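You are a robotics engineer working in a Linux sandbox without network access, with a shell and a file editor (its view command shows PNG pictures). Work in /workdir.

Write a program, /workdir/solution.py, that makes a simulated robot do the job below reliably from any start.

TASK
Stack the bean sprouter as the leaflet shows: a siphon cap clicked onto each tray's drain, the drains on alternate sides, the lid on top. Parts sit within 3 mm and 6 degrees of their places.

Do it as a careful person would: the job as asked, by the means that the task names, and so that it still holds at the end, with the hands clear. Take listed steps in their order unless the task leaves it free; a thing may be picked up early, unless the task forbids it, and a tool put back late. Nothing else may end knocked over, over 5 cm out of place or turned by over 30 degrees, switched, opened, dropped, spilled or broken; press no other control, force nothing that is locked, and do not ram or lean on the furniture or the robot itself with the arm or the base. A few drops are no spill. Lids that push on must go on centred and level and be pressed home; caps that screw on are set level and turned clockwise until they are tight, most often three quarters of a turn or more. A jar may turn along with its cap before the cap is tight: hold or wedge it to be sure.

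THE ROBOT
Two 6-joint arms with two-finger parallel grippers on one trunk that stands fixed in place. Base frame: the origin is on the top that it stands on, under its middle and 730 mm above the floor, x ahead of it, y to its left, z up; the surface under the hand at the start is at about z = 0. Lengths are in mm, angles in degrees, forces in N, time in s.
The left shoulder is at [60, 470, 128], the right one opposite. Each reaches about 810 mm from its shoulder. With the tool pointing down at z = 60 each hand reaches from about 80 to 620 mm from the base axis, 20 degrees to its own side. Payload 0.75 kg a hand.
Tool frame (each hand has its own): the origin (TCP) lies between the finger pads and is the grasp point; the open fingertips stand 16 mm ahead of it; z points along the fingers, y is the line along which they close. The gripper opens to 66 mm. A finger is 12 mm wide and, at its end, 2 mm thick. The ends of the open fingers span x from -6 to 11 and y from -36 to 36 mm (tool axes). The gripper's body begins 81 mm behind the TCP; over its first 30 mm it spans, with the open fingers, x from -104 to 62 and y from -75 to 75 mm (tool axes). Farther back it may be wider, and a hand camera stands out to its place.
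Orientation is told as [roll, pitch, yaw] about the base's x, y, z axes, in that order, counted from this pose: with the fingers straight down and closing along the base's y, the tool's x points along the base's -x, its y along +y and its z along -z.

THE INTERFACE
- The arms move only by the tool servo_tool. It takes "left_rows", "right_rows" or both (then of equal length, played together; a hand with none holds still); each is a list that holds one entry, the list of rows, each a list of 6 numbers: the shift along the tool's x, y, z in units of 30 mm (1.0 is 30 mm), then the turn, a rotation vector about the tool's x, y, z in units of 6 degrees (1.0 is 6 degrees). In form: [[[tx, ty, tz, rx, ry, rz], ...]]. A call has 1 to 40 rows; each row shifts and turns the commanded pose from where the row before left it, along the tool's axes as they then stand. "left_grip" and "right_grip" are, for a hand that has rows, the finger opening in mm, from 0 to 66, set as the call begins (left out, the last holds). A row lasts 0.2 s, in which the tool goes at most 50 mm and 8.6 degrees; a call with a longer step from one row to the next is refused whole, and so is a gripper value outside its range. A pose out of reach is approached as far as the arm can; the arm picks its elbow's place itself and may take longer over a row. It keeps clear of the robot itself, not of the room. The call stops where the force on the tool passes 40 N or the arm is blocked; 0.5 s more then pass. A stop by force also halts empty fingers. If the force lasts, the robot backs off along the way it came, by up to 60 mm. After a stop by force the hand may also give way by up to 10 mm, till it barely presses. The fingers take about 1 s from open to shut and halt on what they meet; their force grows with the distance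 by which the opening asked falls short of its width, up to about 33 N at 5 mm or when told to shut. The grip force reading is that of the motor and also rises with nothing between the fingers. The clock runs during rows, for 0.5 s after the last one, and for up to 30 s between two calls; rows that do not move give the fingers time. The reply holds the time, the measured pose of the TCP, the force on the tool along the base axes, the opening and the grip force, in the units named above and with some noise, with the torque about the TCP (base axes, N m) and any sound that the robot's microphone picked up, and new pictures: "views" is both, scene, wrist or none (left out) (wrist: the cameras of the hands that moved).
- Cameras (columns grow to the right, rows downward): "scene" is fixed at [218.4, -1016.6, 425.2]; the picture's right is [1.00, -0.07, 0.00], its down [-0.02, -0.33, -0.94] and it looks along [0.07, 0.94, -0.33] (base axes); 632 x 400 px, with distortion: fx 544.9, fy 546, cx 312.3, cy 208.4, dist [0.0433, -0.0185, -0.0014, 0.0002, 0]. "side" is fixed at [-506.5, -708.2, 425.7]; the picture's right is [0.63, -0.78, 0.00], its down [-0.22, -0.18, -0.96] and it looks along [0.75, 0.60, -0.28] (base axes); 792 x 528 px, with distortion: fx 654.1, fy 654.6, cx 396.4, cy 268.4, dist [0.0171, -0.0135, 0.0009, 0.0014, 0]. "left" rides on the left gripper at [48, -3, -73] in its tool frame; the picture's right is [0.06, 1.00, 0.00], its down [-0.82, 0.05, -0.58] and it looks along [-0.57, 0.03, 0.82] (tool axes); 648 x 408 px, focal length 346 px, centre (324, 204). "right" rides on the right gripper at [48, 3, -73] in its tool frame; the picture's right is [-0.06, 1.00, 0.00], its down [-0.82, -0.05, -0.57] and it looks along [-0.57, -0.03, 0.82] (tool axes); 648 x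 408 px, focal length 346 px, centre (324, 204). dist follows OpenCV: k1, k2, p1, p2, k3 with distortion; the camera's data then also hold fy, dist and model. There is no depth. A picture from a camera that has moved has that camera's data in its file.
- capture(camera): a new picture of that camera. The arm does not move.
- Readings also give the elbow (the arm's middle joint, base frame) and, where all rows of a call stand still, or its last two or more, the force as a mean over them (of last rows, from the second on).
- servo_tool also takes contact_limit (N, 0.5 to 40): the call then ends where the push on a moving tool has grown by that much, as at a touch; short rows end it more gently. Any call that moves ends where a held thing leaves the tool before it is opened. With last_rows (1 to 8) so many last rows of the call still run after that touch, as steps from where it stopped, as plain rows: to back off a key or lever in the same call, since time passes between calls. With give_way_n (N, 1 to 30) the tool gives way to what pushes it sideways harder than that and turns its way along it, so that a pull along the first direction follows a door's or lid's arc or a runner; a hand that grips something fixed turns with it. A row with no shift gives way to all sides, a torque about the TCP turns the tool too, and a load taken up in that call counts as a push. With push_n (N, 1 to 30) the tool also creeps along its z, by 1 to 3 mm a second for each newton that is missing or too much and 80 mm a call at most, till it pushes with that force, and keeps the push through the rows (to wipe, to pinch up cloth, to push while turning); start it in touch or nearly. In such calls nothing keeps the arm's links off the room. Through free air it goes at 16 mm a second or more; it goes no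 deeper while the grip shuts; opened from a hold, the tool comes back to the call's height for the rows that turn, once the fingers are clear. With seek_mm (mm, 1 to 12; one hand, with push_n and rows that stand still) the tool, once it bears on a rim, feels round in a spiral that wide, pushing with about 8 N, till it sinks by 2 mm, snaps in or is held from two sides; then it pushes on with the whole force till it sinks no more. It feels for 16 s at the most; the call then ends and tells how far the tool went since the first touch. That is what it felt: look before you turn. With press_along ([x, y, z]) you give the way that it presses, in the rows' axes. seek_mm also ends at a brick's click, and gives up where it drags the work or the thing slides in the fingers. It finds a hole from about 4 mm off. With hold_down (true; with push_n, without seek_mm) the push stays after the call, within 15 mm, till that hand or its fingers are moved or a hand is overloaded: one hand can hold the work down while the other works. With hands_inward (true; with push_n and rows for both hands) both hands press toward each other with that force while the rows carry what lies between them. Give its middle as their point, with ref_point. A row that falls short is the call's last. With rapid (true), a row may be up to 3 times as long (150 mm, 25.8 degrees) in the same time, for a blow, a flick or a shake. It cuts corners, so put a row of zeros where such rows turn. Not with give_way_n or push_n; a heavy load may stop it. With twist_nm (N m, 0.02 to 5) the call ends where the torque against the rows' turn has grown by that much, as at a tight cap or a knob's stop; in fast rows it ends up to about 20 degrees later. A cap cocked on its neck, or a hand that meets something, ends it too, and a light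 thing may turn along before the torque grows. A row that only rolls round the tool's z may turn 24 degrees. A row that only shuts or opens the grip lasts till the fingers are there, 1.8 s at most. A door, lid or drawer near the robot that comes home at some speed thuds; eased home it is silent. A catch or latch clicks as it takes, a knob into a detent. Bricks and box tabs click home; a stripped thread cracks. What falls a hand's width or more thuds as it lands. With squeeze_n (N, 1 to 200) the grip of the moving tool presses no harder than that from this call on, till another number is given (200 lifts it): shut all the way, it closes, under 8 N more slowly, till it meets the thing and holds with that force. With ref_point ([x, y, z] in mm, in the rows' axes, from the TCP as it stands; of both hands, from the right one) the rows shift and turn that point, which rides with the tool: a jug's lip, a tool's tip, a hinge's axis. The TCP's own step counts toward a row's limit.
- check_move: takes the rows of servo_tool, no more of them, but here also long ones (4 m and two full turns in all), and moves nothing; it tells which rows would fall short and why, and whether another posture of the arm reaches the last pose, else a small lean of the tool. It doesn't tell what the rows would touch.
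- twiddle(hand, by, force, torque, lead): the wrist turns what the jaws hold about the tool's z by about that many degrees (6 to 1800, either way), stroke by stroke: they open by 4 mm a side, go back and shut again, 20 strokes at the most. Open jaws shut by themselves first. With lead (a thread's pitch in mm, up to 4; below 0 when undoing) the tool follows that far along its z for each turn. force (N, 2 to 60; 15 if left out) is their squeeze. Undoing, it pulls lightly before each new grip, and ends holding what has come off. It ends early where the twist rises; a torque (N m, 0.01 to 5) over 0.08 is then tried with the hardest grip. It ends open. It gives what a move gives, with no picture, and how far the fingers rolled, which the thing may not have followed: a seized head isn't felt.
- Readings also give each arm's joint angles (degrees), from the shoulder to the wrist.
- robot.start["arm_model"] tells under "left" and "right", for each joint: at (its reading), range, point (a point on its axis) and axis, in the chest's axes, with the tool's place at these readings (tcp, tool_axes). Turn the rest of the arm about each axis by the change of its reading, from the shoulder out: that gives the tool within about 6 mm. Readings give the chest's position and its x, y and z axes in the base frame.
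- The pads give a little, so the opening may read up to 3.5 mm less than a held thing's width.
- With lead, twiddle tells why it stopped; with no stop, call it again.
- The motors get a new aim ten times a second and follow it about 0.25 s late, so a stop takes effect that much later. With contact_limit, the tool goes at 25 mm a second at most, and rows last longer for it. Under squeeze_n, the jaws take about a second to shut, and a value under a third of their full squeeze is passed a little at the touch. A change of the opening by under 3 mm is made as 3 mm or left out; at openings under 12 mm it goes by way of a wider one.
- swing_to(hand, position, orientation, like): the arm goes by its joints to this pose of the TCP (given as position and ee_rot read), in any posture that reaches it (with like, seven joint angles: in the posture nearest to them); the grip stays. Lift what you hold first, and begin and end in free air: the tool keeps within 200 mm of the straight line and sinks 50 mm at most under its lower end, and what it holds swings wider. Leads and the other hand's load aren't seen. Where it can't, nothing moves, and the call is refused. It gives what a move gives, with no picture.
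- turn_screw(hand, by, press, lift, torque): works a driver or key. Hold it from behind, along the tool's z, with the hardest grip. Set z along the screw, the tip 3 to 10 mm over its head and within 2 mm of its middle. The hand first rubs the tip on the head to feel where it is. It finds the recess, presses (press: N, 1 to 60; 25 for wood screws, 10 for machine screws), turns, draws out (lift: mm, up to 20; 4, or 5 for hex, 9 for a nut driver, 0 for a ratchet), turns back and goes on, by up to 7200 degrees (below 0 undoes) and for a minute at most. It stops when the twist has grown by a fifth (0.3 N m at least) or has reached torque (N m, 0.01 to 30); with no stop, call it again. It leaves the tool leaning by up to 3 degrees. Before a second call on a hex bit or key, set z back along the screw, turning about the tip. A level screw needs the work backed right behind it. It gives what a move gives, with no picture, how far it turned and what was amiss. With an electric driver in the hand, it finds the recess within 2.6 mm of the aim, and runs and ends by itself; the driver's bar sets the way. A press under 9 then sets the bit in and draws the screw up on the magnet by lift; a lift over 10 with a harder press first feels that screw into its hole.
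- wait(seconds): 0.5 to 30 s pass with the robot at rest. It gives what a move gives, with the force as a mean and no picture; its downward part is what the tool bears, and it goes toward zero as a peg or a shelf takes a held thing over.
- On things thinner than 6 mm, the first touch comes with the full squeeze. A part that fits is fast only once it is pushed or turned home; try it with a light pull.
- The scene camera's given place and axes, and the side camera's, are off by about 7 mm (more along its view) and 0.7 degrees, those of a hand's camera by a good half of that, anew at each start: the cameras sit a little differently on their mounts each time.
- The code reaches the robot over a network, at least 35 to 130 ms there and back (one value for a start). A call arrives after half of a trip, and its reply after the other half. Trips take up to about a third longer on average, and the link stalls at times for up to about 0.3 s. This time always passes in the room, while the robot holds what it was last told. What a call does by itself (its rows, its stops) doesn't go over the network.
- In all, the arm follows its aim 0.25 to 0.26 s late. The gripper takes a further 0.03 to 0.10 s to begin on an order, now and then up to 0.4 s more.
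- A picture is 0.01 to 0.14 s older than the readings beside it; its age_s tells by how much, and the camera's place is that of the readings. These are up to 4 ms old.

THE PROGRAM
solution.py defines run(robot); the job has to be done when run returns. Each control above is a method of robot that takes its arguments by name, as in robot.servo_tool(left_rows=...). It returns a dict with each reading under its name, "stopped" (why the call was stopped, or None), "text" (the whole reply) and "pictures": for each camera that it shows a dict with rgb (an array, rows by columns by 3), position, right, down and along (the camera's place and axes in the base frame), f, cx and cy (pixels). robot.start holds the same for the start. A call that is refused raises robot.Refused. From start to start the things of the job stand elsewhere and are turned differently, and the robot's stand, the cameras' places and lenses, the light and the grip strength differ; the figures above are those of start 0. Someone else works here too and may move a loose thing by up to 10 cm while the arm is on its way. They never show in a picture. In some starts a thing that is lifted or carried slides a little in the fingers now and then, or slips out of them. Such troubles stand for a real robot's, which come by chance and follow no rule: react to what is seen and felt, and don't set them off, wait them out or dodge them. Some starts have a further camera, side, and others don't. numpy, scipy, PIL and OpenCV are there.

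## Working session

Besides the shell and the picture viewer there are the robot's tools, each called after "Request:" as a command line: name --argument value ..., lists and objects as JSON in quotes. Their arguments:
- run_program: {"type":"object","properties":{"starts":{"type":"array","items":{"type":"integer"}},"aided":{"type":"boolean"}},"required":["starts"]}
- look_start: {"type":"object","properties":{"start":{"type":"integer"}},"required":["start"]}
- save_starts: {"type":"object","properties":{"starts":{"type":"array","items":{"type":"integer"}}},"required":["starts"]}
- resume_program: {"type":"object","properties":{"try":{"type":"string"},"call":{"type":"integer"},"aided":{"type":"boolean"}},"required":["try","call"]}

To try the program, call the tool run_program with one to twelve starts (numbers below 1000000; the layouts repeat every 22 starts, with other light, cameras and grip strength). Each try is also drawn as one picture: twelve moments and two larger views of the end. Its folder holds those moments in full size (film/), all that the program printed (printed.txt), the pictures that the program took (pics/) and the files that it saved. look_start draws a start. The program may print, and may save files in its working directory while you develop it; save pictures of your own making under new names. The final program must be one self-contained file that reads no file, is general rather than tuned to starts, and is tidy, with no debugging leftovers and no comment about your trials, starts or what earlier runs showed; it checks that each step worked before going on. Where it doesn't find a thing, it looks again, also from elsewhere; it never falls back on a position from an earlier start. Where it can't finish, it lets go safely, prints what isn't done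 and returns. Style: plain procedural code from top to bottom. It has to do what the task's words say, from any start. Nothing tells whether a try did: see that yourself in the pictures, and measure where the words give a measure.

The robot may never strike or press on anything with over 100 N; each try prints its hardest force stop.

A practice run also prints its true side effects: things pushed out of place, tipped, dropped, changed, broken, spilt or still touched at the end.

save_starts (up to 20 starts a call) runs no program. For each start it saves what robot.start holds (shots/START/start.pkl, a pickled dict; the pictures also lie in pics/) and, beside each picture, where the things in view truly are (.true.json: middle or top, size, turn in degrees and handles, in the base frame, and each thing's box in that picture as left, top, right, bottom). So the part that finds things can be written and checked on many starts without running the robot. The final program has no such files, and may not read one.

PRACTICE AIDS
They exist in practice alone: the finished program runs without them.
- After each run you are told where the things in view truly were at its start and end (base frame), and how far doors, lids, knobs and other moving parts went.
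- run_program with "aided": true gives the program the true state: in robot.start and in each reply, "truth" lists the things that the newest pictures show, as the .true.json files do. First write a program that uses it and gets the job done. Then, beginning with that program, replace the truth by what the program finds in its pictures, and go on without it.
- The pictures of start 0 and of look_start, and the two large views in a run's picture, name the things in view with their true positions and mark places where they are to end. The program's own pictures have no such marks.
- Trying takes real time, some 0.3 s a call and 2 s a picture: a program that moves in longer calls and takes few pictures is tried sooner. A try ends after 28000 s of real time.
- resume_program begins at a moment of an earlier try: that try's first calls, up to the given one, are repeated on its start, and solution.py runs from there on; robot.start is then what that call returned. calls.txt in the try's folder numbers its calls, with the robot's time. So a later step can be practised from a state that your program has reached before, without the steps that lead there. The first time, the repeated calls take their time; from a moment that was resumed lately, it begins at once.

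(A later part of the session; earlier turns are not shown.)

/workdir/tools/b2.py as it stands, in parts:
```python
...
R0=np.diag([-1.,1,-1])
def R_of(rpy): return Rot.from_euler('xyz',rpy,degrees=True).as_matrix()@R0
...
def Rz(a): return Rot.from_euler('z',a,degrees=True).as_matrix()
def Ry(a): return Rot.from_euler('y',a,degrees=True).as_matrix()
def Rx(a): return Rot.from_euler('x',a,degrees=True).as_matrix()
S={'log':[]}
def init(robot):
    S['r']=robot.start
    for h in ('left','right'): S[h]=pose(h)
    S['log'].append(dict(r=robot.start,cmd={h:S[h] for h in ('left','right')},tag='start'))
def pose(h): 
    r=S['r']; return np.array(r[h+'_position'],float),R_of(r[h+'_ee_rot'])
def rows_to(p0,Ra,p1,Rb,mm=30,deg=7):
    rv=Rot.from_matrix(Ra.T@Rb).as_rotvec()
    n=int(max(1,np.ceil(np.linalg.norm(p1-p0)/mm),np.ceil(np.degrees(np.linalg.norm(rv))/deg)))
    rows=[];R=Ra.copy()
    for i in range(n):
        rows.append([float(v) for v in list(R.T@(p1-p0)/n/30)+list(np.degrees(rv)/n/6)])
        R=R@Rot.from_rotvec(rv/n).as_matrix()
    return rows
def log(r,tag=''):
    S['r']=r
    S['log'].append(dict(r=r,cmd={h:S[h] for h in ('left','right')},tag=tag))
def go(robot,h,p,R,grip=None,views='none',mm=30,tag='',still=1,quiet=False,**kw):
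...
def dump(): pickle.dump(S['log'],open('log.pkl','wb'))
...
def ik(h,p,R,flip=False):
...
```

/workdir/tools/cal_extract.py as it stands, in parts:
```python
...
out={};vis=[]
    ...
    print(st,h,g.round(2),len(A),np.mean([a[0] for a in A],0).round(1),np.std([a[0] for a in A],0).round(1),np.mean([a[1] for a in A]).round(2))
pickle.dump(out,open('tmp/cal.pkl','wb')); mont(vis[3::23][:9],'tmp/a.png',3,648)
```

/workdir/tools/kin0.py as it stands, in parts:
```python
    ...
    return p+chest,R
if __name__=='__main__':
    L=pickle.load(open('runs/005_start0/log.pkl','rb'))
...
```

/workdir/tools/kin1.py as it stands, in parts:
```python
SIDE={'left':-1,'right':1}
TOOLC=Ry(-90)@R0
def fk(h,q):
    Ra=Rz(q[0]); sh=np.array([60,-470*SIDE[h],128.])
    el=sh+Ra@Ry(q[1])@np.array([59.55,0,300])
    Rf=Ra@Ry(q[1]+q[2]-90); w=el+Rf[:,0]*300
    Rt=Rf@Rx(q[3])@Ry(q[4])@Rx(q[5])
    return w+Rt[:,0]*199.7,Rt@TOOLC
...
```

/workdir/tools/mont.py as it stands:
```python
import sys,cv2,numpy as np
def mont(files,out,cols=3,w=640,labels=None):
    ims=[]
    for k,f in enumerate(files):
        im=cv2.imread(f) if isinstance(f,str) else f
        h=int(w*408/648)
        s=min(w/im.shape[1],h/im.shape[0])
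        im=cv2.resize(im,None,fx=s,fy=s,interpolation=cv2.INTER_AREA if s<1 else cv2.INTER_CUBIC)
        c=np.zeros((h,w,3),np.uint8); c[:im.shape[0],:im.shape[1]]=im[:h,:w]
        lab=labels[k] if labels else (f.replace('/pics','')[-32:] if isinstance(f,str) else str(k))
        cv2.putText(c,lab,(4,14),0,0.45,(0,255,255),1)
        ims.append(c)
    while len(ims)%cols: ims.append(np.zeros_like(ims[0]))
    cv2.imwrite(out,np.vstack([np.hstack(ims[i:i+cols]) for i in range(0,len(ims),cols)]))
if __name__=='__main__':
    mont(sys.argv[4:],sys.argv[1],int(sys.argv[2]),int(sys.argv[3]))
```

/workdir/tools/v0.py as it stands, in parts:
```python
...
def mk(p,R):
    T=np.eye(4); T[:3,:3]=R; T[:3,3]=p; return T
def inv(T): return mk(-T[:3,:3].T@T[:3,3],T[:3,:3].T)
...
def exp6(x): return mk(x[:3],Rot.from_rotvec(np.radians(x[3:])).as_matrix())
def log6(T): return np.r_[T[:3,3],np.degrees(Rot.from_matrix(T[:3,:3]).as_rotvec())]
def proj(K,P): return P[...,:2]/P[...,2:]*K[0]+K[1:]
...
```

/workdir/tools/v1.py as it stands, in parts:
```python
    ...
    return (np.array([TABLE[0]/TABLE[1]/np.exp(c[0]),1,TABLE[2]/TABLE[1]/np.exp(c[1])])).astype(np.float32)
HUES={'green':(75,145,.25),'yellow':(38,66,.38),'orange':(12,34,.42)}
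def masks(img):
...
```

View /workdir/tmp/a.png

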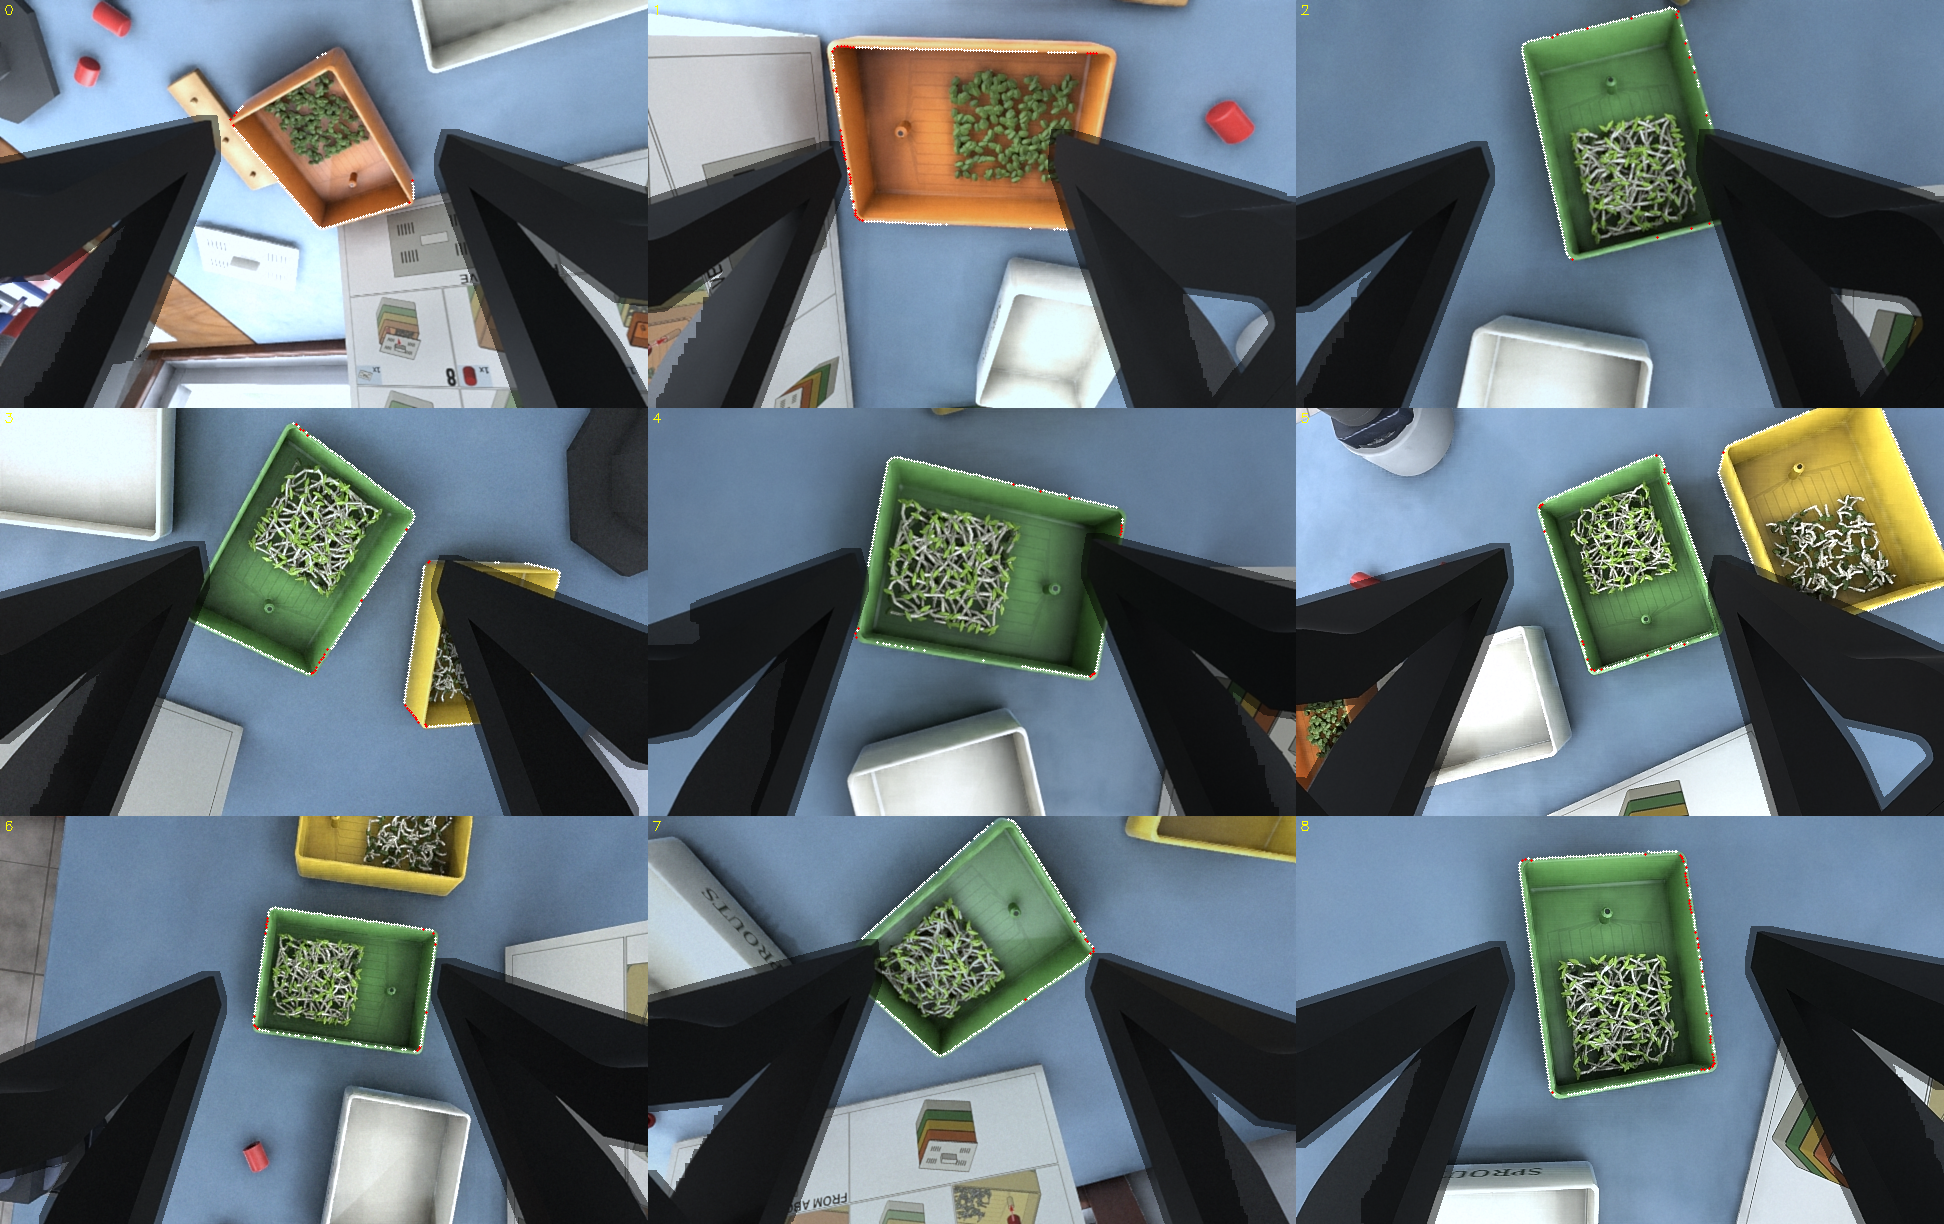

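```bash
cd /workdir; sed -i "s/'orange':(12,34,.42)/'orange':(8,36,.27)/; s/'yellow':(38,66,.38)/'yellow':(38,68,.3)/" tools/v1.py; python3 tools/cal_extract.py >/dev/null; cat > tools/cal_fit.py <<'E'
import sys; sys.path.insert(0,'tools')
from v1 import *
from scipy.optimize import least_squares
np.set_printoptions(suppress=True,linewidth=170)
D=pickle.load(open('tmp/cal.pkl','rb'))
MOUNT={'left':mk([47.7,-2.9,-73],np.array([[.0599,-.8166,-.5741],[.9982,.0489,.0344],[0,-.5752,.818]])),'right':mk([47.7,2.9,-73],np.array([[-.0599,-.8166,-.5741],[.9982,-.0489,-.0344],[0,-.5752,.818]]))}
for h in MOUNT: u,_,v=np.linalg.svd(MOUNT[h][:3,:3]); MOUNT[h][:3,:3]=u@v
def frames(h,q):
    Ra=Rz(q[0]); sh=np.array([60,-470*SIDE[h],128.]); el=sh+Ra@Ry(q[1])@np.array([59.55,0,300])
    Rf=Ra@Ry(q[1]+q[2]-90); w=el+Rf[:,0]*300; R4=Rf@Rx(q[3]); Rt=R4@Ry(q[4])@Rx(q[5])
    return np.array([sh,sh,el,el,w,w]),np.array([[0,0,1.],Ra[:,1],Ra[:,1],Rf[:,0],R4[:,1],Rt[:,0]]),Rt@TOOLC,w
def grav(h,q):
    o,a,R,w=frames(h,q); sh=o[0]; el=o[2]
    ms=[(.79,sh+(el-sh)*.68,1),(.32,el+(w-el)*.35,2),(.41,el+(w-el)*.84,3),(.11,w+R[:,2]*47,4),(.6,w+R[:,2]*118-R[:,0]*12,5)]
    return np.array([sum(m*9.81e-3*np.cross(c-o[j],[0,0,-1])@a[j] for m,c,k in ms if k>=j) for j in range(6)])
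def prep(h,V):
    for v in V:
        v['g']=grav(h,v['q']); v['dir']=np.sign(v['qc']-v['qp'])
        for f in v['obs'].values():
            w,U=np.linalg.eigh(f['H']/6); f['W']=(U*np.sqrt(np.maximum(w,0))).T/0.3
def run(st,h,feats,verbose=False):
    V=D[st,h]; prep(h,V); names=['green','yellow','orange']
    F=np.array([[feats[k](v) for k in feats] for v in V]) # view, feat, joint
    nf=len(feats)
    def res(x,det=False):
        c=x[:6*nf].reshape(nf,6); m=x[6*nf:6*nf+6]; ob=x[6*nf+6:6*nf+15].reshape(3,3); sc=x[-1]; out=[];E=[]
        for v,Fv in zip(V,F):
            C=mk(*fk(h,v['q']+(Fv*c).sum(0)))@MOUNT[h]@exp6(m)
            for k,f in v['obs'].items():
                if f['frac']<.45: continue
                d=ob[names.index(k)]; T=inv(C)@f['To']@exp6(np.array([d[0],d[1],0,0,0,d[2]])); T[:3,3]*=1+sc/100
                e=log6(inv(f['T'])@T); out.append(f['W']@e); E.append(e)
        if det: return np.array(E),np.concatenate(out)
        return np.concatenate(out+[c.ravel()/3,m/[4,4,4,.5,.5,.5],ob.ravel()/.3*3,[sc/1]])
    s=least_squares(res,np.zeros(6*nf+16),loss='soft_l1',f_scale=3,max_nfev=15)
    E,o=res(s.x,True); print(st,h,list(feats),'n',len(E),'rms',np.sqrt(np.mean(o**2)).round(1),'mad',(1.48*np.median(np.abs(E),0)).round(2))
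    if verbose:
        for k,c in zip(feats,s.x[:6*nf].reshape(nf,6)): print('    ',k,c.round(2))
        print('     mount',s.x[6*nf:6*nf+6].round(2),'scale',s.x[-1].round(2))
    return s.x,E
one=lambda v:np.ones(6); g=lambda v:v['g']; sg=lambda v:np.tanh(v['g']/.03); dr=lambda v:v['dir']
if __name__=='__main__':
  for st,h in ((3,'right'),(9,'left')):
    run(st,h,dict(one=one))
    run(st,h,dict(one=one,g=g),True)
    run(st,h,dict(one=one,g=g,sg=sg),True)
    run(st,h,dict(one=one,g=g,sg=sg,dr=dr),True)
E
time python3 tools/cal_fit.py
```

```text
3 right ['one'] n 32 rms 5.0 mad [0.87 0.65 1.43 0.67 1.41 0.26]
3 right ['one', 'g'] n 32 rms 5.5 mad [0.91 0.88 1.62 0.71 1.65 0.23]
     one [ 1.27 -0.54  0.47 -2.23 -2.    0.9 ]
     g [ 0.    0.03 -0.03  0.39  0.13  0.  ]
     mount [ 0.18 -0.16  0.27  0.13 -0.36  0.63] scale 0.97
3 right ['one', 'g', 'sg'] n 32 rms 11.1 mad [2.   1.38 1.08 0.74 1.88 0.28]
     one [ 1.47 -0.08  0.11 -2.26 -1.75  0.94]
     g [-0.   -0.02 -0.03  0.47  0.18  0.01]
     sg [-0.   -0.08  0.11  0.06 -0.1   0.27]
     mount [ 0.12 -0.08 -0.07  0.1  -0.35  0.77] scale 0.59
3 right ['one', 'g', 'sg', 'dr'] n 32 rms 10.0 mad [1.34 0.71 1.49 0.79 2.27 0.31]
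     one [ 1.07  0.18  0.06 -1.76 -1.4   0.7 ]
     g [-0.   -0.08 -0.11  0.27  0.12  0.01]
     sg [-0.    0.18  0.06  0.07 -0.06  0.2 ]
     dr [ 0.02  0.15 -0.07 -0.02 -0.01  0.03]
     mount [ 0.03 -0.09 -0.01  0.08 -0.44  0.51] scale 0.3
9 left ['one'] n 27 rms 6.3 mad [0.96 0.74 1.91 0.49 1.1  0.16]
9 left ['one', 'g'] n 27 rms 8.9 mad [0.96 1.3  1.9  0.8  1.49 0.22]
     one [-1.17 -0.13  0.1   3.27 -0.01 -0.5 ]
     g [ 0.   -0.01 -0.09  0.46  0.69  0.02]
     mount [-0.52  0.1  -0.36  0.08 -0.44 -0.38] scale 1.32
9 left ['one', 'g', 'sg'] n 27 rms 10.3 mad [1.04 1.35 1.85 0.77 1.56 0.25]
     one [-1.14 -0.14  0.03  3.28  0.02 -0.4 ]
     g [ 0.    0.   -0.08  0.33  0.46  0.01]
     sg [ 0.   -0.14  0.03  0.06  0.02  0.28]
     mount [-0.36  0.12 -0.29  0.1  -0.44 -0.43] scale 1.18
9 left ['one', 'g', 'sg', 'dr'] n 27 rms 6.5 mad [1.36 1.   1.77 0.63 1.45 0.24]
     one [-1.32 -0.19  0.47  3.42 -0.34 -0.95]
     g [ 0.    0.01 -0.22 -0.35  0.94  0.02]
     sg [-0.   -0.19  0.47  0.11 -0.02  0.56]
     dr [-0.02  0.05  0.05  0.03  0.02 -0.01]
     mount [-1.34  0.06 -0.68  0.02 -0.58 -0.21] scale 1.71
real	0m11.954s
user	0m14.641s
sys	0m0.048s
```

```bash
cd /workdir; python3 - <<'E'
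s=open('tools/cal_fit.py').read()
s=s[:s.index('def run(')]+'''
K=np.array([345.5,324,204])
def run(st,h,feats,verbose=False,sigf=None):
    V=D[st,h]; prep(h,V); names=['green','yellow','orange']
    F=np.array([[feats[k](v) for k in feats] for v in V]) # view, feat, joint
    nf=len(feats)
    def res(x):
        c=x[:6*nf].reshape(nf,6); m=x[6*nf:6*nf+6]; ob=x[6*nf+6:6*nf+15].reshape(3,3); out=[]
        for v,Fv in zip(V,F):
            C=mk(*fk(h,v['q']+(Fv*c).sum(0)))@MOUNT[h]@exp6(m)
            for k,f in v['obs'].items():
                if f['frac']<.45: continue
                d=ob[names.index(k)]; T=inv(C)@f['To']@exp6(np.array([d[0],d[1],0,0,0,d[2]])); ok=np.abs(f['r'])<.7
                X=f['X'][ok][::3]; X=X+np.sign(X)*[x[-2],x[-2],0]
                out.append(((proj(K*[1+x[-1]/100,1,1],tf(T,X))-f['e'][ok][::3])*f['n'][ok][::3]).sum(1))
        return np.concatenate(out)
    sig=np.r_[np.full(6*nf,3.),4,4,4,.5,.5,.5,np.full(9,.3),.5,1]; x=np.zeros(len(sig))
    for it in range(7):
        r=res(x); J=np.array([(res(x+d*1e-3)-r)/1e-3 for d in np.eye(len(x))]).T
        sc=max(.4,1.48*np.median(np.abs(r))); w=1/(1+(r/sc/2)**2)/sc**2/10
        H=J.T@(J*w[:,None])+np.diag(1/sig**2); x=x-np.linalg.solve(H,J.T@(w*r)+x/sig**2)
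    r=res(x); print(st,h,list(feats),'mad px',(1.48*np.median(np.abs(r))).round(2),'rms',r.std().round(2))
    if verbose:
        for k,c in zip(feats,x[:6*nf].reshape(nf,6)): print('    ',k,c.round(2))
        print('     mount',x[6*nf:6*nf+6].round(2),'grow,f',x[-2:].round(2))
    return x
one=lambda v:np.ones(6); g=lambda v:v['g']; sg=lambda v:np.tanh(v['g']/.03); dr=lambda v:v['dir']
if __name__=='__main__':
  for st,h in ((3,'right'),(9,'left')):
    run(st,h,dict(one=one))
    run(st,h,dict(one=one,g=g),True)
    run(st,h,dict(one=one,g=g,sg=sg),True)
    run(st,h,dict(one=one,g=g,sg=sg,dr=dr),True)
'''
open('tools/cal_fit.py','w').write(s)
E
export OMP_NUM_THREADS=1; time python3 tools/cal_fit.py
```

```text
3 right ['one'] mad px 0.94 rms 1.04
3 right ['one', 'g'] mad px 0.9 rms 0.99
     one [ 1.29 -0.57  0.71 -2.14 -1.81  1.74]
     g [ 0.    0.02 -0.13  0.57  0.31  0.81]
     mount [-0.3  -0.08  1.18  0.15  0.05  0.1 ] grow,f [-0.27 -0.6 ]
3 right ['one', 'g', 'sg'] mad px 0.94 rms 1.0
     one [ 1.29 -0.31  0.37 -2.13 -1.81  1.76]
     g [ 0.    0.02 -0.14  0.55  0.29 -0.01]
     sg [ 0.   -0.31  0.37  0.01  0.01  0.14]
     mount [-0.27 -0.06  1.19  0.16  0.06  0.1 ] grow,f [-0.26 -0.56]
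3 right ['one', 'g', 'sg', 'dr'] mad px 0.91 rms 0.96
     one [ 1.26 -0.11  0.46 -2.09 -1.84  1.73]
     g [ 0.   -0.02 -0.2   0.35  0.18 -0.02]
     sg [ 0.   -0.11  0.46  0.01  0.    0.1 ]
     dr [ 0.02  0.1  -0.01 -0.    0.02  0.09]
     mount [-0.55  0.13  0.83  0.09  0.07  0.12] grow,f [-0.2  -0.84]
9 left ['one'] mad px 0.74 rms 1.06
9 left ['one', 'g'] mad px 0.79 rms 0.95
     one [-1.28  0.37  2.02  3.41 -0.06 -0.95]
     g [ 0.   -0.06 -0.65 -0.28  0.8   1.08]
     mount [-3.78  0.89 -1.96 -0.06 -0.02  0.01] grow,f [-0.48 -0.86]
9 left ['one', 'g', 'sg'] mad px 0.83 rms 0.93
     one [-1.28  0.17  1.08  3.4  -0.07 -0.91]
     g [ 0.   -0.06 -0.69 -0.49  1.13  0.03]
     sg [ 0.    0.17  1.08  0.03 -0.06  0.39]
     mount [-3.52  1.08 -2.08 -0.   -0.05 -0.01] grow,f [-0.48 -0.78]
9 left ['one', 'g', 'sg', 'dr'] mad px 0.76 rms 0.89
     one [-1.31  0.17  1.12  3.42 -0.16 -1.  ]
     g [ 0.   -0.06 -0.7  -0.68  1.1   0.04]
     sg [ 0.    0.17  1.12  0.03 -0.02  0.35]
     dr [-0.04  0.08  0.07 -0.04  0.02  0.07]
     mount [-3.63  1.18 -3.19 -0.04 -0.06 -0.02] grow,f [-0.39 -0.6 ]
real	0m6.168s
user	0m6.089s
sys	0m0.055s
```

```bash
cd /workdir; export OMP_NUM_THREADS=1; cat > tmp/t.py <<'E'
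import sys; sys.path.insert(0,'tools')
from cal_fit import *
lin=lambda v:(v['q']-[0,0,90,0,90,0])/90; sn=lambda v:np.sin(np.radians(v['q'])); cs=lambda v:np.cos(np.radians(v['q'])); er=lambda v:np.clip(v['qc']-v['q'],-1,1); sn2=lambda v:np.sin(np.radians(2*v['q'])); cs2=lambda v:np.cos(np.radians(2*v['q']))
for st,h in ((3,'right'),(9,'left'),(7,'left'),(0,'right')):
    run(st,h,dict(one=one))
    run(st,h,dict(one=one,g=g,lin=lin),True)
    run(st,h,dict(one=one,g=g,sn=sn,cs=cs))
    run(st,h,dict(one=one,g=g,sn2=sn2,cs2=cs2))
    run(st,h,dict(one=one,g=g,er=er))
E
time python3 tmp/t.py
```

```text
3 right ['one'] mad px 0.94 rms 1.04
3 right ['one', 'g', 'lin'] mad px 0.8 rms 0.97
     one [ 2.09 -0.65  1.17 -2.15 -2.09  1.79]
     g [ 0.    0.14 -0.24  3.23  0.12 -0.61]
     lin [-1.07 -1.57 -0.2   2.61  0.38 -0.03]
     mount [-0.09  0.85 -0.71 -0.03  0.    0.06] grow,f [-0.27 -0.96]
3 right ['one', 'g', 'sn', 'cs'] mad px 0.81 rms 0.93
3 right ['one', 'g', 'sn2', 'cs2'] mad px 0.84 rms 0.91
3 right ['one', 'g', 'er'] mad px 0.87 rms 0.93
9 left ['one'] mad px 0.74 rms 1.06
9 left ['one', 'g', 'lin'] mad px 0.65 rms 0.91
     one [-1.77  1.98  0.88  3.51 -0.43 -1.08]
     g [ 0.   -0.41 -0.22  0.21 -0.01  1.6 ]
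     lin [-0.64  2.65 -0.26  0.33 -0.03 -0.04]
     mount [-3.71  0.35 -3.48 -0.3  -0.08 -0.03] grow,f [-0.53 -0.8 ]
9 left ['one', 'g', 'sn', 'cs'] mad px 0.62 rms 0.87
9 left ['one', 'g', 'sn2', 'cs2'] mad px 0.62 rms 0.91
9 left ['one', 'g', 'er'] mad px 0.78 rms 0.94
7 left ['one'] mad px 0.68 rms 0.76
7 left ['one', 'g', 'lin'] mad px 0.61 rms 0.69
     one [ 1.92  0.71 -1.24 -2.23  1.5   1.2 ]
     g [ 0.   -0.26  0.29 -2.13 -0.23  2.35]
     lin [ 0.96  2.23 -0.16 -2.11 -0.99  0.04]
     mount [ 2.97 -2.96 -5.56 -0.01 -0.08 -0.06] grow,f [-0.2  -0.81]
7 left ['one', 'g', 'sn', 'cs'] mad px 0.59 rms 0.63
7 left ['one', 'g', 'sn2', 'cs2'] mad px 0.57 rms 0.64
7 left ['one', 'g', 'er'] mad px 0.67 rms 0.78
0 right ['one'] mad px 1.19 rms 1.84
0 right ['one', 'g', 'lin'] mad px 0.8 rms 1.52
     one [ 0.4   0.03  2.98  2.   -3.13  2.58]
     g [ 0.   -0.36 -0.27  2.36  0.24 -1.18]
     lin [-0.58  2.05 -0.97  1.59  0.02  0.01]
     mount [ 7.96  0.9  -3.45  0.43 -0.09 -0.1 ] grow,f [-0.69 -0.72]
0 right ['one', 'g', 'sn', 'cs'] mad px 0.7 rms 1.48
0 right ['one', 'g', 'sn2', 'cs2'] mad px 0.73 rms 1.54
0 right ['one', 'g', 'er'] mad px 0.93 rms 1.52
real	0m16.011s
user	0m15.954s
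sys	0m0.044s
```

```bash
cd /workdir; export OMP_NUM_THREADS=1; cat > tmp/t.py <<'E'
import sys; sys.path.insert(0,'tools')
from cal_fit import *
import matplotlib
E
python3 tmp/t.py 2>&1 | tail -1; cat > tools/cal_geo.py <<'E'
import sys; sys.path.insert(0,'tools')
from cal_fit import *
names=['green','yellow','orange']
def geo(st,h):
    V=D[st,h]; prep(h,V); x0=run(st,h,dict(one=one,g=g))
    items=[]
    for iv,v in enumerate(V):
        for k,f in v['obs'].items():
            if f['frac']<.45: continue
            ok=np.abs(f['r'])<.8; items.append((iv,names.index(k),f['To'],f['X'][ok][::2],f['e'][ok][::2],f['n'][ok][::2]))
    nv=len(V)
    def res(x,pv):
        c=x[:12].reshape(2,6); m=x[12:18]; ob=x[18:27].reshape(3,3); G=x[27:]; out=[]
        Cs=[inv(mk(*fk(h,v['q']+c[0]+c[1]*v['g']+pv[i]))@MOUNT[h]@exp6(m)) for i,v in enumerate(V)]
        for iv,k,To,X,e,n in items:
            d=ob[k]; T=Cs[iv]@To@exp6(np.array([d[0],d[1],0,0,0,d[2]])); z=X[:,2:]; t=np.clip((z-6)/39.5,0,1); ft=(z<1)
            X=X+np.sign(X)*[1,1,0]*(t*G[0]+(1-t)*~ft*G[1]+ft*G[2])+np.array([0,0,1])*(t*G[3]+(1-t)*~ft*G[4])
            P=tf(T,X); r2=((P[:,:2]/P[:,2:])**2).sum(1,keepdims=True); P[:,:2]*=1+G[9]/100*r2
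            out.append(((proj(K*[1+G[5]/100,1,1]+[0,G[6],G[7]],P)-e)*n).sum(1)+G[8])
        return np.concatenate(out)
    vi=np.concatenate([np.full(len(i[3]),i[0]) for i in items])
    sig=np.r_[np.full(6,3.),np.full(6,1.),4,4,4,.5,.5,.5,np.full(9,.3),1,1,1,1,1,1,2,2,.5,2]; x=np.r_[x0[:27],np.zeros(10)]; pv=np.zeros((nv,6)); S_=np.r_[sig,np.full(nv*6,.15)]
    for it in range(5):
        r=res(x,pv); J=np.array([(res(x+d*1e-3,pv)-r)/1e-3 for d in np.eye(len(x))]).T
        Jp=np.zeros((len(r),nv,6))
        for j in range(6): Jp[np.arange(len(r)),vi,j]=(res(x,pv+np.eye(6)[j]*1e-3)-r)/1e-3
        J=np.c_[J,Jp.reshape(len(r),-1)]; y=np.r_[x,pv.ravel()]
        sc=max(.25,1.48*np.median(np.abs(r))); w=1/(1+(r/sc/2)**2)/sc**2/10
        H=J.T@(J*w[:,None])+np.diag(1/S_**2); y=y-np.linalg.solve(H,J.T@(w*r)+y/S_**2); x=y[:len(x)]; pv=y[len(x):].reshape(nv,6)
    print('   mad',(1.48*np.median(np.abs(r))).round(2),'G',x[27:].round(2),'pv',pv.std(0).round(2)); print('   ',x[:18].round(2))
    return x,pv
print('G: growtop growbot growfoot dztop dzbot f% cx cy bias k1%')
R={}
for k in D: R[k]=geo(*k)
pickle.dump(R,open('tmp/geo.pkl','wb'))
E
time python3 tools/cal_geo.py
```

```text
ModuleNotFoundError: No module named 'matplotlib'
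G: growtop growbot growfoot dztop dzbot f% cx cy bias k1%
0 left ['one', 'g'] mad px 0.88 rms 1.07
   mad 0.34 G [ 0.09  0.17 -0.06 -1.39  0.12 -0.03  1.4   0.44 -0.4  -0.44] pv [0.08 0.09 0.09 0.07 0.08 0.06]
    [-0.69 -0.26 -0.59  2.36  0.35 -0.55  0.   -0.02  0.11  0.06  0.58  0.1  -0.6   0.97  1.96  0.    0.13  0.08]
0 right ['one', 'g'] mad px 1.07 rms 1.66
   mad 0.2 G [-0.4  -0.06 -1.2  -0.79  0.82 -0.65  1.64 -0.92 -0.02  0.46] pv [0.08 0.13 0.07 0.06 0.11 0.05]
    [-0.26 -1.84  3.1   2.38 -2.45  2.35  0.    0.01 -0.44  1.14  1.15  0.2   8.36 -0.42 -1.59  0.54 -0.07 -0.1 ]
3 left ['one', 'g'] mad px 0.53 rms 0.91
   mad 0.23 G [-0.27  0.06 -0.44 -1.87 -0.86 -1.32 -0.4  -1.44 -0.3   0.46] pv [0.06 0.08 0.06 0.06 0.07 0.06]
    [-0.36  0.31 -1.37  1.31  0.43 -2.57  0.    0.01  0.32  0.12  0.17  0.   -0.59 -3.92  7.04  0.26  0.31  0.14]
3 right ['one', 'g'] mad px 0.9 rms 0.99
   mad 0.28 G [ 1.04  1.37 -0.73 -0.72 -0.32 -0.82  2.44 -2.19 -0.55  1.26] pv [0.11 0.09 0.05 0.1  0.07 0.06]
    [ 1.52 -0.13  2.13 -2.28 -1.81  1.61  0.   -0.01 -0.58  0.56  0.85  0.22  1.3   0.24 -2.82  0.38  0.    0.04]
7 left ['one', 'g'] mad px 0.66 rms 0.77
   mad 0.28 G [-0.15  0.04 -1.51 -1.22  0.77 -1.9  -0.57 -1.22  0.01 -0.07] pv [0.13 0.09 0.06 0.08 0.11 0.06]
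    [ 1.45 -0.52 -1.41 -2.38  0.98  1.34  0.   -0.01  0.49 -0.01  0.1   0.27  2.93 -2.16 -3.35  0.05 -0.12 -0.09]
7 right ['one', 'g'] mad px 0.69 rms 0.73
   mad 0.28 G [ 0.04  0.17 -0.08 -1.21 -0.37 -1.18  0.78  1.27 -0.19 -0.17] pv [0.07 0.09 0.05 0.06 0.07 0.07]
    [-0.16 -0.54  3.39  2.47 -1.3   1.93  0.    0.02 -0.93  0.77  0.62  0.09  1.   -4.72 -3.36 -0.37 -0.23 -0.11]
9 left ['one', 'g'] mad px 0.79 rms 0.95
   mad 0.27 G [ 0.02  0.16 -1.94 -0.81  0.1  -0.9  -0.1  -0.76 -0.31 -0.06] pv [0.08 0.13 0.08 0.05 0.11 0.07]
    [-1.38  0.47  0.61  3.48 -0.12 -1.02  0.   -0.07 -0.24 -0.08  0.69  0.25 -3.51 -0.05 -2.5  -0.08 -0.12 -0.06]
9 right ['one', 'g'] mad px 0.65 rms 0.7
   mad 0.21 G [ 0.37  0.33  0.   -0.42  1.51 -1.84  1.8  -0.32  0.32 -1.72] pv [0.06 0.08 0.03 0.05 0.08 0.05]
    [ 0.15 -0.46  1.11  0.28 -0.72 -1.17  0.    0.01 -0.2   0.51  0.46  0.11 -0.43  0.12  8.7  -0.56 -0.21 -0.18]
real	0m12.351s
user	0m12.241s
sys	0m0.096s
```

```bash
cd /workdir
cp tools/b2.py solution.py; cat >> solution.py <<'E'
def goq(robot,h,q1,views='none',tag='',still=1,n=None):
    p,R=S[h]; q0=ik(h,p,R); rows=[]
    n=n or int(max(1,np.ceil(np.abs(q1-q0).max()/4)))
    for i in range(1,n+1):
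        p1,R1=fk(h,q0+(q1-q0)*i/n); rows+=rows_to(p,R,p1,R1,45,8); p,R=p1,R1
    rows+=[[0]*6]*still
    while rows:
        r=robot.servo_tool(views=views if len(rows)<=40 else 'none',**{h+'_rows':[rows[:40]]}); rows=rows[40:]
    S[h]=(p,R); log(r,tag)
    if r['stopped']: print(r['stopped']); S[h]=pose(h)
    return r
def run(robot):
  init(robot)
  try:
    go(robot,'left',[260,470,250],R_of([0,0,0]),quiet=True)
    h='right'
    for k,(p,R) in enumerate((([250,-50,130],R0),([250,-300,90],R0),([250,0,150],Rz(-70)@Ry(35)@R0))):
        q=ik(h,np.array(p,float),R)
        goq(robot,h,q-3); goq(robot,h,q,tag='s%d'%k)
        goq(robot,h,q,tag='s%d'%k,still=10)
        for d in list(np.arange(1,5)*.25)+list(1-np.arange(1,14)*.25)+list(-2.25+np.arange(1,14)*.25):
            goq(robot,h,q+d,tag='s%d'%k)
        for d in (0,):
            goq(robot,h,q,tag='s%d'%k)
        for rep in range(2):
          p0,Ra=S[h]; rows=[]; p1,R1=p0,Ra
          for a in ([2,2,-1.6,-1.6,1.3,1.3,-1,-1,.8,.8,-.6,-.6,.4,.4,-.2,-.2,0] if rep==0 else [-2,1.7,-1.4,1.2,-1,.8,-.6,.4,-.2,0]):
            p2,R2=fk(h,q+a*np.array([.5,1,.8,.6,.6,.6])); rows+=rows_to(p1,R1,p2,R2,50,8); p1,R1=p2,R2
          log(robot.servo_tool(right_rows=[rows+[[0]*6]]),'s%d'%k)
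  finally: dump()
E
cat > tmp/t.py <<'E'
import sys,glob; sys.path.insert(0,'tools')
from b2 import *
np.set_printoptions(suppress=True,linewidth=200,precision=2)
for f in sorted(glob.glob('runs/007*/log.pkl')):
  L=pickle.load(open(f,'rb')); h='right'; print(f)
  for k in range(3):
    E=[e for e in L if e['tag']=='s%d'%k]; q0=ik(h,*E[0]['cmd'][h]); print(q0)
    A=np.array([np.r_[(ik(h,*e['cmd'][h])-q0)[0],ik(h,np.array(e['r'][h+'_position']),R_of(e['r'][h+'_ee_rot']))-ik(h,*e['cmd'][h])] for e in E])
    if k==0 and f.endswith('0/log.pkl'): print(A)
    else: print(A[[0,1,5,18,31,33,34]])
E
```

```text
(no output)
```

Request:
run_program --starts '[0,4]'

```text
start 0: the program ran to its end; ended at 137 s after 109 calls; force stops 0; side effects: none; picture: runs/007_start0/film.png
truly, at the start (base frame, mm): sprouter drip dish middle [234.0, 12.0, 23.0], turned -96.0 degrees; green sprouting tray middle [270.0, 222.0, 23.0], turned 108.0 degrees; yellow sprouting tray middle [278.0, 425.0, 23.0], turned 146.0 degrees; orange sprouting tray middle [323.0, -176.0, 23.0], turned 4.0 degrees; vented sprouter lid middle [461.0, -394.0, 15.0], turned -126.0 degrees; siphon cap middle [161.0, -363.0, 9.0], turned 109.0 degrees; siphon cap middle [156.0, -197.0, 9.0], turned -35.0 degrees; siphon cap middle [143.0, -295.0, 9.0], turned 27.0 degrees; peg rack middle [278.0, -278.0, 9.0], turned -90.0 degrees; leaflet middle [525.0, -16.0, 133.0], turned -92.0 degrees
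truly, at the end (base frame, mm): sprouter drip dish middle [234.0, 12.0, 23.0], turned -96.0 degrees; green sprouting tray middle [270.0, 222.0, 23.0], turned 108.0 degrees; yellow sprouting tray middle [278.0, 425.0, 23.0], turned 146.0 degrees; orange sprouting tray middle [273.0, -138.0, 23.0], turned 3.0 degrees; vented sprouter lid middle [461.0, -394.0, 15.0], turned -126.0 degrees; siphon cap middle [161.0, -363.0, 9.0], turned 109.0 degrees; siphon cap middle [156.0, -197.0, 9.0], turned -35.0 degrees; siphon cap middle [143.0, -295.0, 9.0], turned 27.0 degrees; leaflet middle [525.0, -16.0, 133.0], turned -92.0 degrees; peg rack middle [278.0, -278.0, 9.0], turned -90.0 degrees

start 4: the program ran to its end; ended at 141 s after 109 calls; force stops 0; side effects: none; picture: runs/007_start4/film.png
truly, at the start (base frame, mm): sprouter drip dish middle [250.0, 29.0, 23.0], turned -26.0 degrees; green sprouting tray middle [194.0, 204.0, 23.0], turned 7.0 degrees; yellow sprouting tray middle [267.0, 413.0, 23.0], turned 31.0 degrees; orange sprouting tray middle [231.0, -148.0, 23.0], turned 88.0 degrees; vented sprouter lid middle [382.0, -409.0, 15.0], turned 125.0 degrees; siphon cap middle [332.0, -126.0, 9.0], turned 145.0 degrees; siphon cap middle [148.0, -150.0, 9.0], turned -126.0 degrees; siphon cap middle [135.0, -87.0, 9.0], turned 15.0 degrees; leaflet middle [533.0, 106.0, 133.0], turned -79.0 degrees; peg rack middle [278.0, -278.0, 9.0], turned -90.0 degrees
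truly, at the end (base frame, mm): sprouter drip dish middle [250.0, 29.0, 23.0], turned -26.0 degrees; green sprouting tray middle [194.0, 204.0, 23.0], turned 7.0 degrees; yellow sprouting tray middle [267.0, 413.0, 23.0], turned 31.0 degrees; orange sprouting tray middle [231.0, -148.0, 23.0], turned 88.0 degrees; vented sprouter lid middle [382.0, -409.0, 15.0], turned 125.0 degrees; siphon cap middle [332.0, -126.0, 9.0], turned 145.0 degrees; siphon cap middle [148.0, -150.0, 9.0], turned -126.0 degrees; siphon cap middle [135.0, -87.0, 9.0], turned 15.0 degrees; leaflet middle [533.0, 106.0, 133.0], turned -79.0 degrees; peg rack middle [278.0, -278.0, 9.0], turned -90.0 degrees
```

```bash
cd /workdir; ls runs; python3 tmp/t.py
```

```text
002_start1
004_start0
005_start0
006_start0
006_start3
006_start7
006_start9
007_start0
007_start4
runs/007_start0/log.pkl
[65.66 21.66 78.93 -0.   79.41 65.66]
[[ 0.   -0.14 -0.66 -0.41 -0.31 -0.17 -0.3 ]
 [ 0.   -0.15 -0.56 -0.28 -0.31 -0.18 -0.3 ]
 [ 0.25 -0.12 -0.42 -0.43 -0.3  -0.03  0.19]
 [ 0.5  -0.26 -0.4  -0.67 -0.43  0.15  0.02]
 [ 0.75 -0.2  -0.51 -0.58 -0.45  0.17  0.14]
 [ 1.   -0.07 -0.6  -0.34 -0.56 -0.03  0.13]
 [ 0.75  0.18 -0.23 -0.13 -0.31  0.15  0.38]
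 [ 0.5   0.09  0.03  0.11 -0.12  0.27  0.3 ]
 [ 0.25  0.16  0.31  0.27 -0.05  0.19 -0.09]
 [ 0.    0.31  0.55  0.21 -0.41  0.37  0.09]
 [-0.25  0.22  0.75  0.44 -0.14  0.15 -0.  ]
 [-0.5   0.21  1.04  0.56 -0.13  0.06  0.04]
 [-0.75  0.33  1.24  0.4  -0.17  0.19  0.11]
 [-1.    0.29  1.46  0.47 -0.07  0.24  0.09]
 [-1.25  0.17  1.66  0.3  -0.05  0.29  0.01]
 [-1.5   0.29  1.63  0.37 -0.35  0.28  0.21]
 [-1.75  0.23  1.86 -0.02 -0.1   0.52  0.22]
 [-2.    0.33  1.73  0.22 -0.25  0.4   0.36]
 [-2.25  0.34  1.66  0.17 -0.4   0.27  0.39]
 [-2.    0.08  1.2   0.02 -0.34 -0.26  0.17]
 [-1.75  0.06  0.93 -0.09 -0.56 -0.27  0.16]
 [-1.5   0.05  0.67 -0.16 -0.47 -0.06  0.21]
 [-1.25 -0.05  0.37 -0.14 -0.5  -0.29  0.09]
 [-1.    0.    0.14 -0.1  -0.57 -0.31  0.13]
 [-0.75 -0.01 -0.07 -0.16 -0.55 -0.44  0.08]
 [-0.5  -0.13 -0.33 -0.3  -0.38 -0.26 -0.1 ]
 [-0.25 -0.02 -0.6   0.21 -0.39 -0.36 -0.02]
 [ 0.   -0.12 -0.74  0.01 -0.31 -0.29 -0.27]
 [ 0.25 -0.09 -0.53 -0.28 -0.39 -0.12 -0.26]
 [ 0.5  -0.08 -0.51 -0.29 -0.38  0.01 -0.2 ]
 [ 0.75 -0.18 -0.64 -0.21 -0.28 -0.21 -0.27]
 [ 1.   -0.23 -0.64 -0.2  -0.4  -0.26 -0.36]
 [ 0.    0.05  0.37  0.57 -0.27  0.14  0.1 ]
 [ 0.   -0.08  0.34  0.39 -0.2  -0.05 -0.25]
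 [ 0.   -0.03  0.23  0.07 -0.17  0.07  0.01]]
[ 41.82 -12.76 131.46  -0.    61.31  41.82]
[[ 0.   -0.2  -1.19 -0.14 -0.13 -0.3  -0.25]
 [ 0.   -0.18 -1.16 -0.13 -0.15 -0.06 -0.22]
 [ 1.   -0.25 -0.63 -0.26  0.05 -0.37 -0.37]
 [-2.25  0.18  0.81  0.55  0.21  0.02  0.05]
 [ 1.   -0.12 -0.93 -0.29 -0.01 -0.41 -0.3 ]
 [ 0.   -0.18  0.04  0.07  0.41 -0.16 -0.68]
 [ 0.    0.25 -0.17  0.14  0.18 -0.25  0.06]]
[ 57.69  16.28  90.32  33.54  55.25 112.63]
[[ 0.   -0.26 -0.78 -0.44 -0.64  0.12  0.05]
 [ 0.   -0.22 -0.69 -0.22 -0.63  0.18  0.1 ]
 [ 1.   -0.11 -0.77 -0.25 -0.58 -0.3   0.05]
 [-2.25  0.21  1.42  0.46 -0.23  0.14  0.41]
 [ 1.   -0.26 -0.69 -0.46 -0.58  0.14  0.23]
 [ 0.    0.04  0.53  0.08 -0.13 -0.2  -0.17]
 [ 0.   -0.15 -0.02  0.08 -0.54  0.15 -0.  ]]
runs/007_start4/log.pkl
[65.66 21.66 78.93 -0.   79.41 65.66]
[[ 0.    0.16 -1.12  0.41 -0.42 -0.57  0.43]
 [ 0.    0.26 -1.12  0.58 -0.51 -0.56  0.55]
 [ 1.   -0.04 -0.71 -0.09 -0.38 -0.31  0.13]
 [-2.25  0.21  1.59  0.11 -0.15  0.4   0.12]
 [ 1.   -0.14 -0.61 -0.32 -0.39 -0.17 -0.17]
 [ 0.    0.01  0.56  0.19 -0.12 -0.26  0.03]
 [ 0.    0.18  0.29  0.07 -0.31 -0.17  0.13]]
[ 41.82 -12.76 131.46  -0.    61.31  41.82]
[[ 0.   -0.14 -0.95 -0.02  0.02 -0.65 -0.06]
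 [ 0.   -0.19 -0.88  0.04  0.1  -0.57 -0.25]
 [ 1.   -0.45 -0.78 -0.26  0.15 -0.58 -0.51]
 [-2.25 -0.04  0.6   0.34  0.34  0.23 -0.14]
 [ 1.   -0.21 -0.72 -0.29 -0.03 -0.33 -0.39]
 [ 0.    0.07 -0.1   0.14  0.17 -0.17  0.09]
 [ 0.   -0.07 -0.04  0.23  0.32 -0.18 -0.23]]
[ 57.69  16.28  90.32  33.54  55.25 112.63]
[[ 0.   -0.14 -0.72 -0.19 -0.46 -0.52 -0.01]
 [ 0.   -0.06 -0.63 -0.1  -0.42 -0.44  0.04]
 [ 1.   -0.09 -0.59 -0.2  -0.35 -0.25  0.16]
 [-2.25  0.2   1.42  0.27 -0.5   0.38  0.45]
 [ 1.   -0.33 -0.59 -0.09 -0.41  0.21  0.04]
 [ 0.    0.02 -0.05  0.28 -0.36 -0.03 -0.04]
 [ 0.   -0.05  0.39 -0.03 -0.45  0.1  -0.03]]
```

```bash
cd /workdir; python3 - <<'E'
s=open('solution.py').read()
s=s[:s.index('def run(')]+'''
def run(robot):
  init(robot)
  try:
    rng=np.random.default_rng(int(robot.start['left_position'][0]*10))
    go(robot,'left',[260,470,250],R_of([0,0,0]),quiet=True)
    for h in ('right','left'):
      for k in range(14):
        while True:
            R=Rz(rng.uniform(-180,180))@Ry(rng.choice([0,0,35,-50]))@R0
            p=np.array([rng.uniform(150,360),-SIDE[h]*rng.uniform(-40,420),rng.uniform(120,200)]); q=ik(h,p,R)
            if q is not None and abs(q[5])<160 and 25<q[4]<120 and 25<q[2]<150 and abs(q[3])<80 and q[1]>-20 and 120<(p-R[:,2]*200)[0]<380: break
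        goq(robot,h,q,tag='big')
        for i in range(9):
            d=rng.choice([-1,1],6)*np.array([1.2,3,1.6,1.4,1.4,1.4])*rng.uniform(.6,1,6)
            n=int(rng.choice([1,3,8]))
            goq(robot,h,q+d,tag='m%d'%n,n=n,still=int(rng.choice([0,2])))
      goq(robot,h,ik(h,np.array([260,-470*SIDE[h],250.]),R0))
  finally: dump()
'''
open('solution.py','w').write(s)
E
cat > tools/fric.py <<'E'
import sys,glob; sys.path.insert(0,'tools')
from cal_fit import *
np.set_printoptions(suppress=True,linewidth=200,precision=2)
ALL=[]
for f in sorted(glob.glob('runs/008*/log.pkl')):
  L=pickle.load(open(f,'rb'))
  for h in ('right','left'):
    A=[]
    for a,b in zip(L,L[1:]):
        if b['tag'][:1]!='m' or np.allclose(a['cmd'][h][0],b['cmd'][h][0]): continue
        qa,qb=[ik(h,np.array(e['r'][h+'_position']),R_of(e['r'][h+'_ee_rot'])) for e in (a,b)]; qc=ik(h,*b['cmd'][h])
        A.append(np.r_[qb-qc,qb-qa,grav(h,qb),int(b['tag'][1:]),qb])
    A=np.array(A); ALL.append(A); print(f,h,len(A))
    for j in range(6):
        m=np.abs(A[:,6+j])>.5; s=np.sign(A[m,6+j]); g=A[m,12+j]; X=np.c_[np.ones(m.sum()),g,s,s*np.abs(g)] if j in (1,2,4) else np.c_[np.ones(m.sum()),s]
        c,*_=np.linalg.lstsq(X,A[m,j],rcond=None); r=A[m,j]-X@c
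        print('  j',j,c,'res',r.std().round(2),'by n',np.array([r[A[m,18]==n].std() for n in (1,3,8)]),np.array([(r*s)[A[m,18]==n].mean() for n in (1,3,8)]),'g',g.min().round(1),g.max().round(1))
pickle.dump(ALL,open('tmp/fric.pkl','wb'))
E
```

```text
(no output)
```

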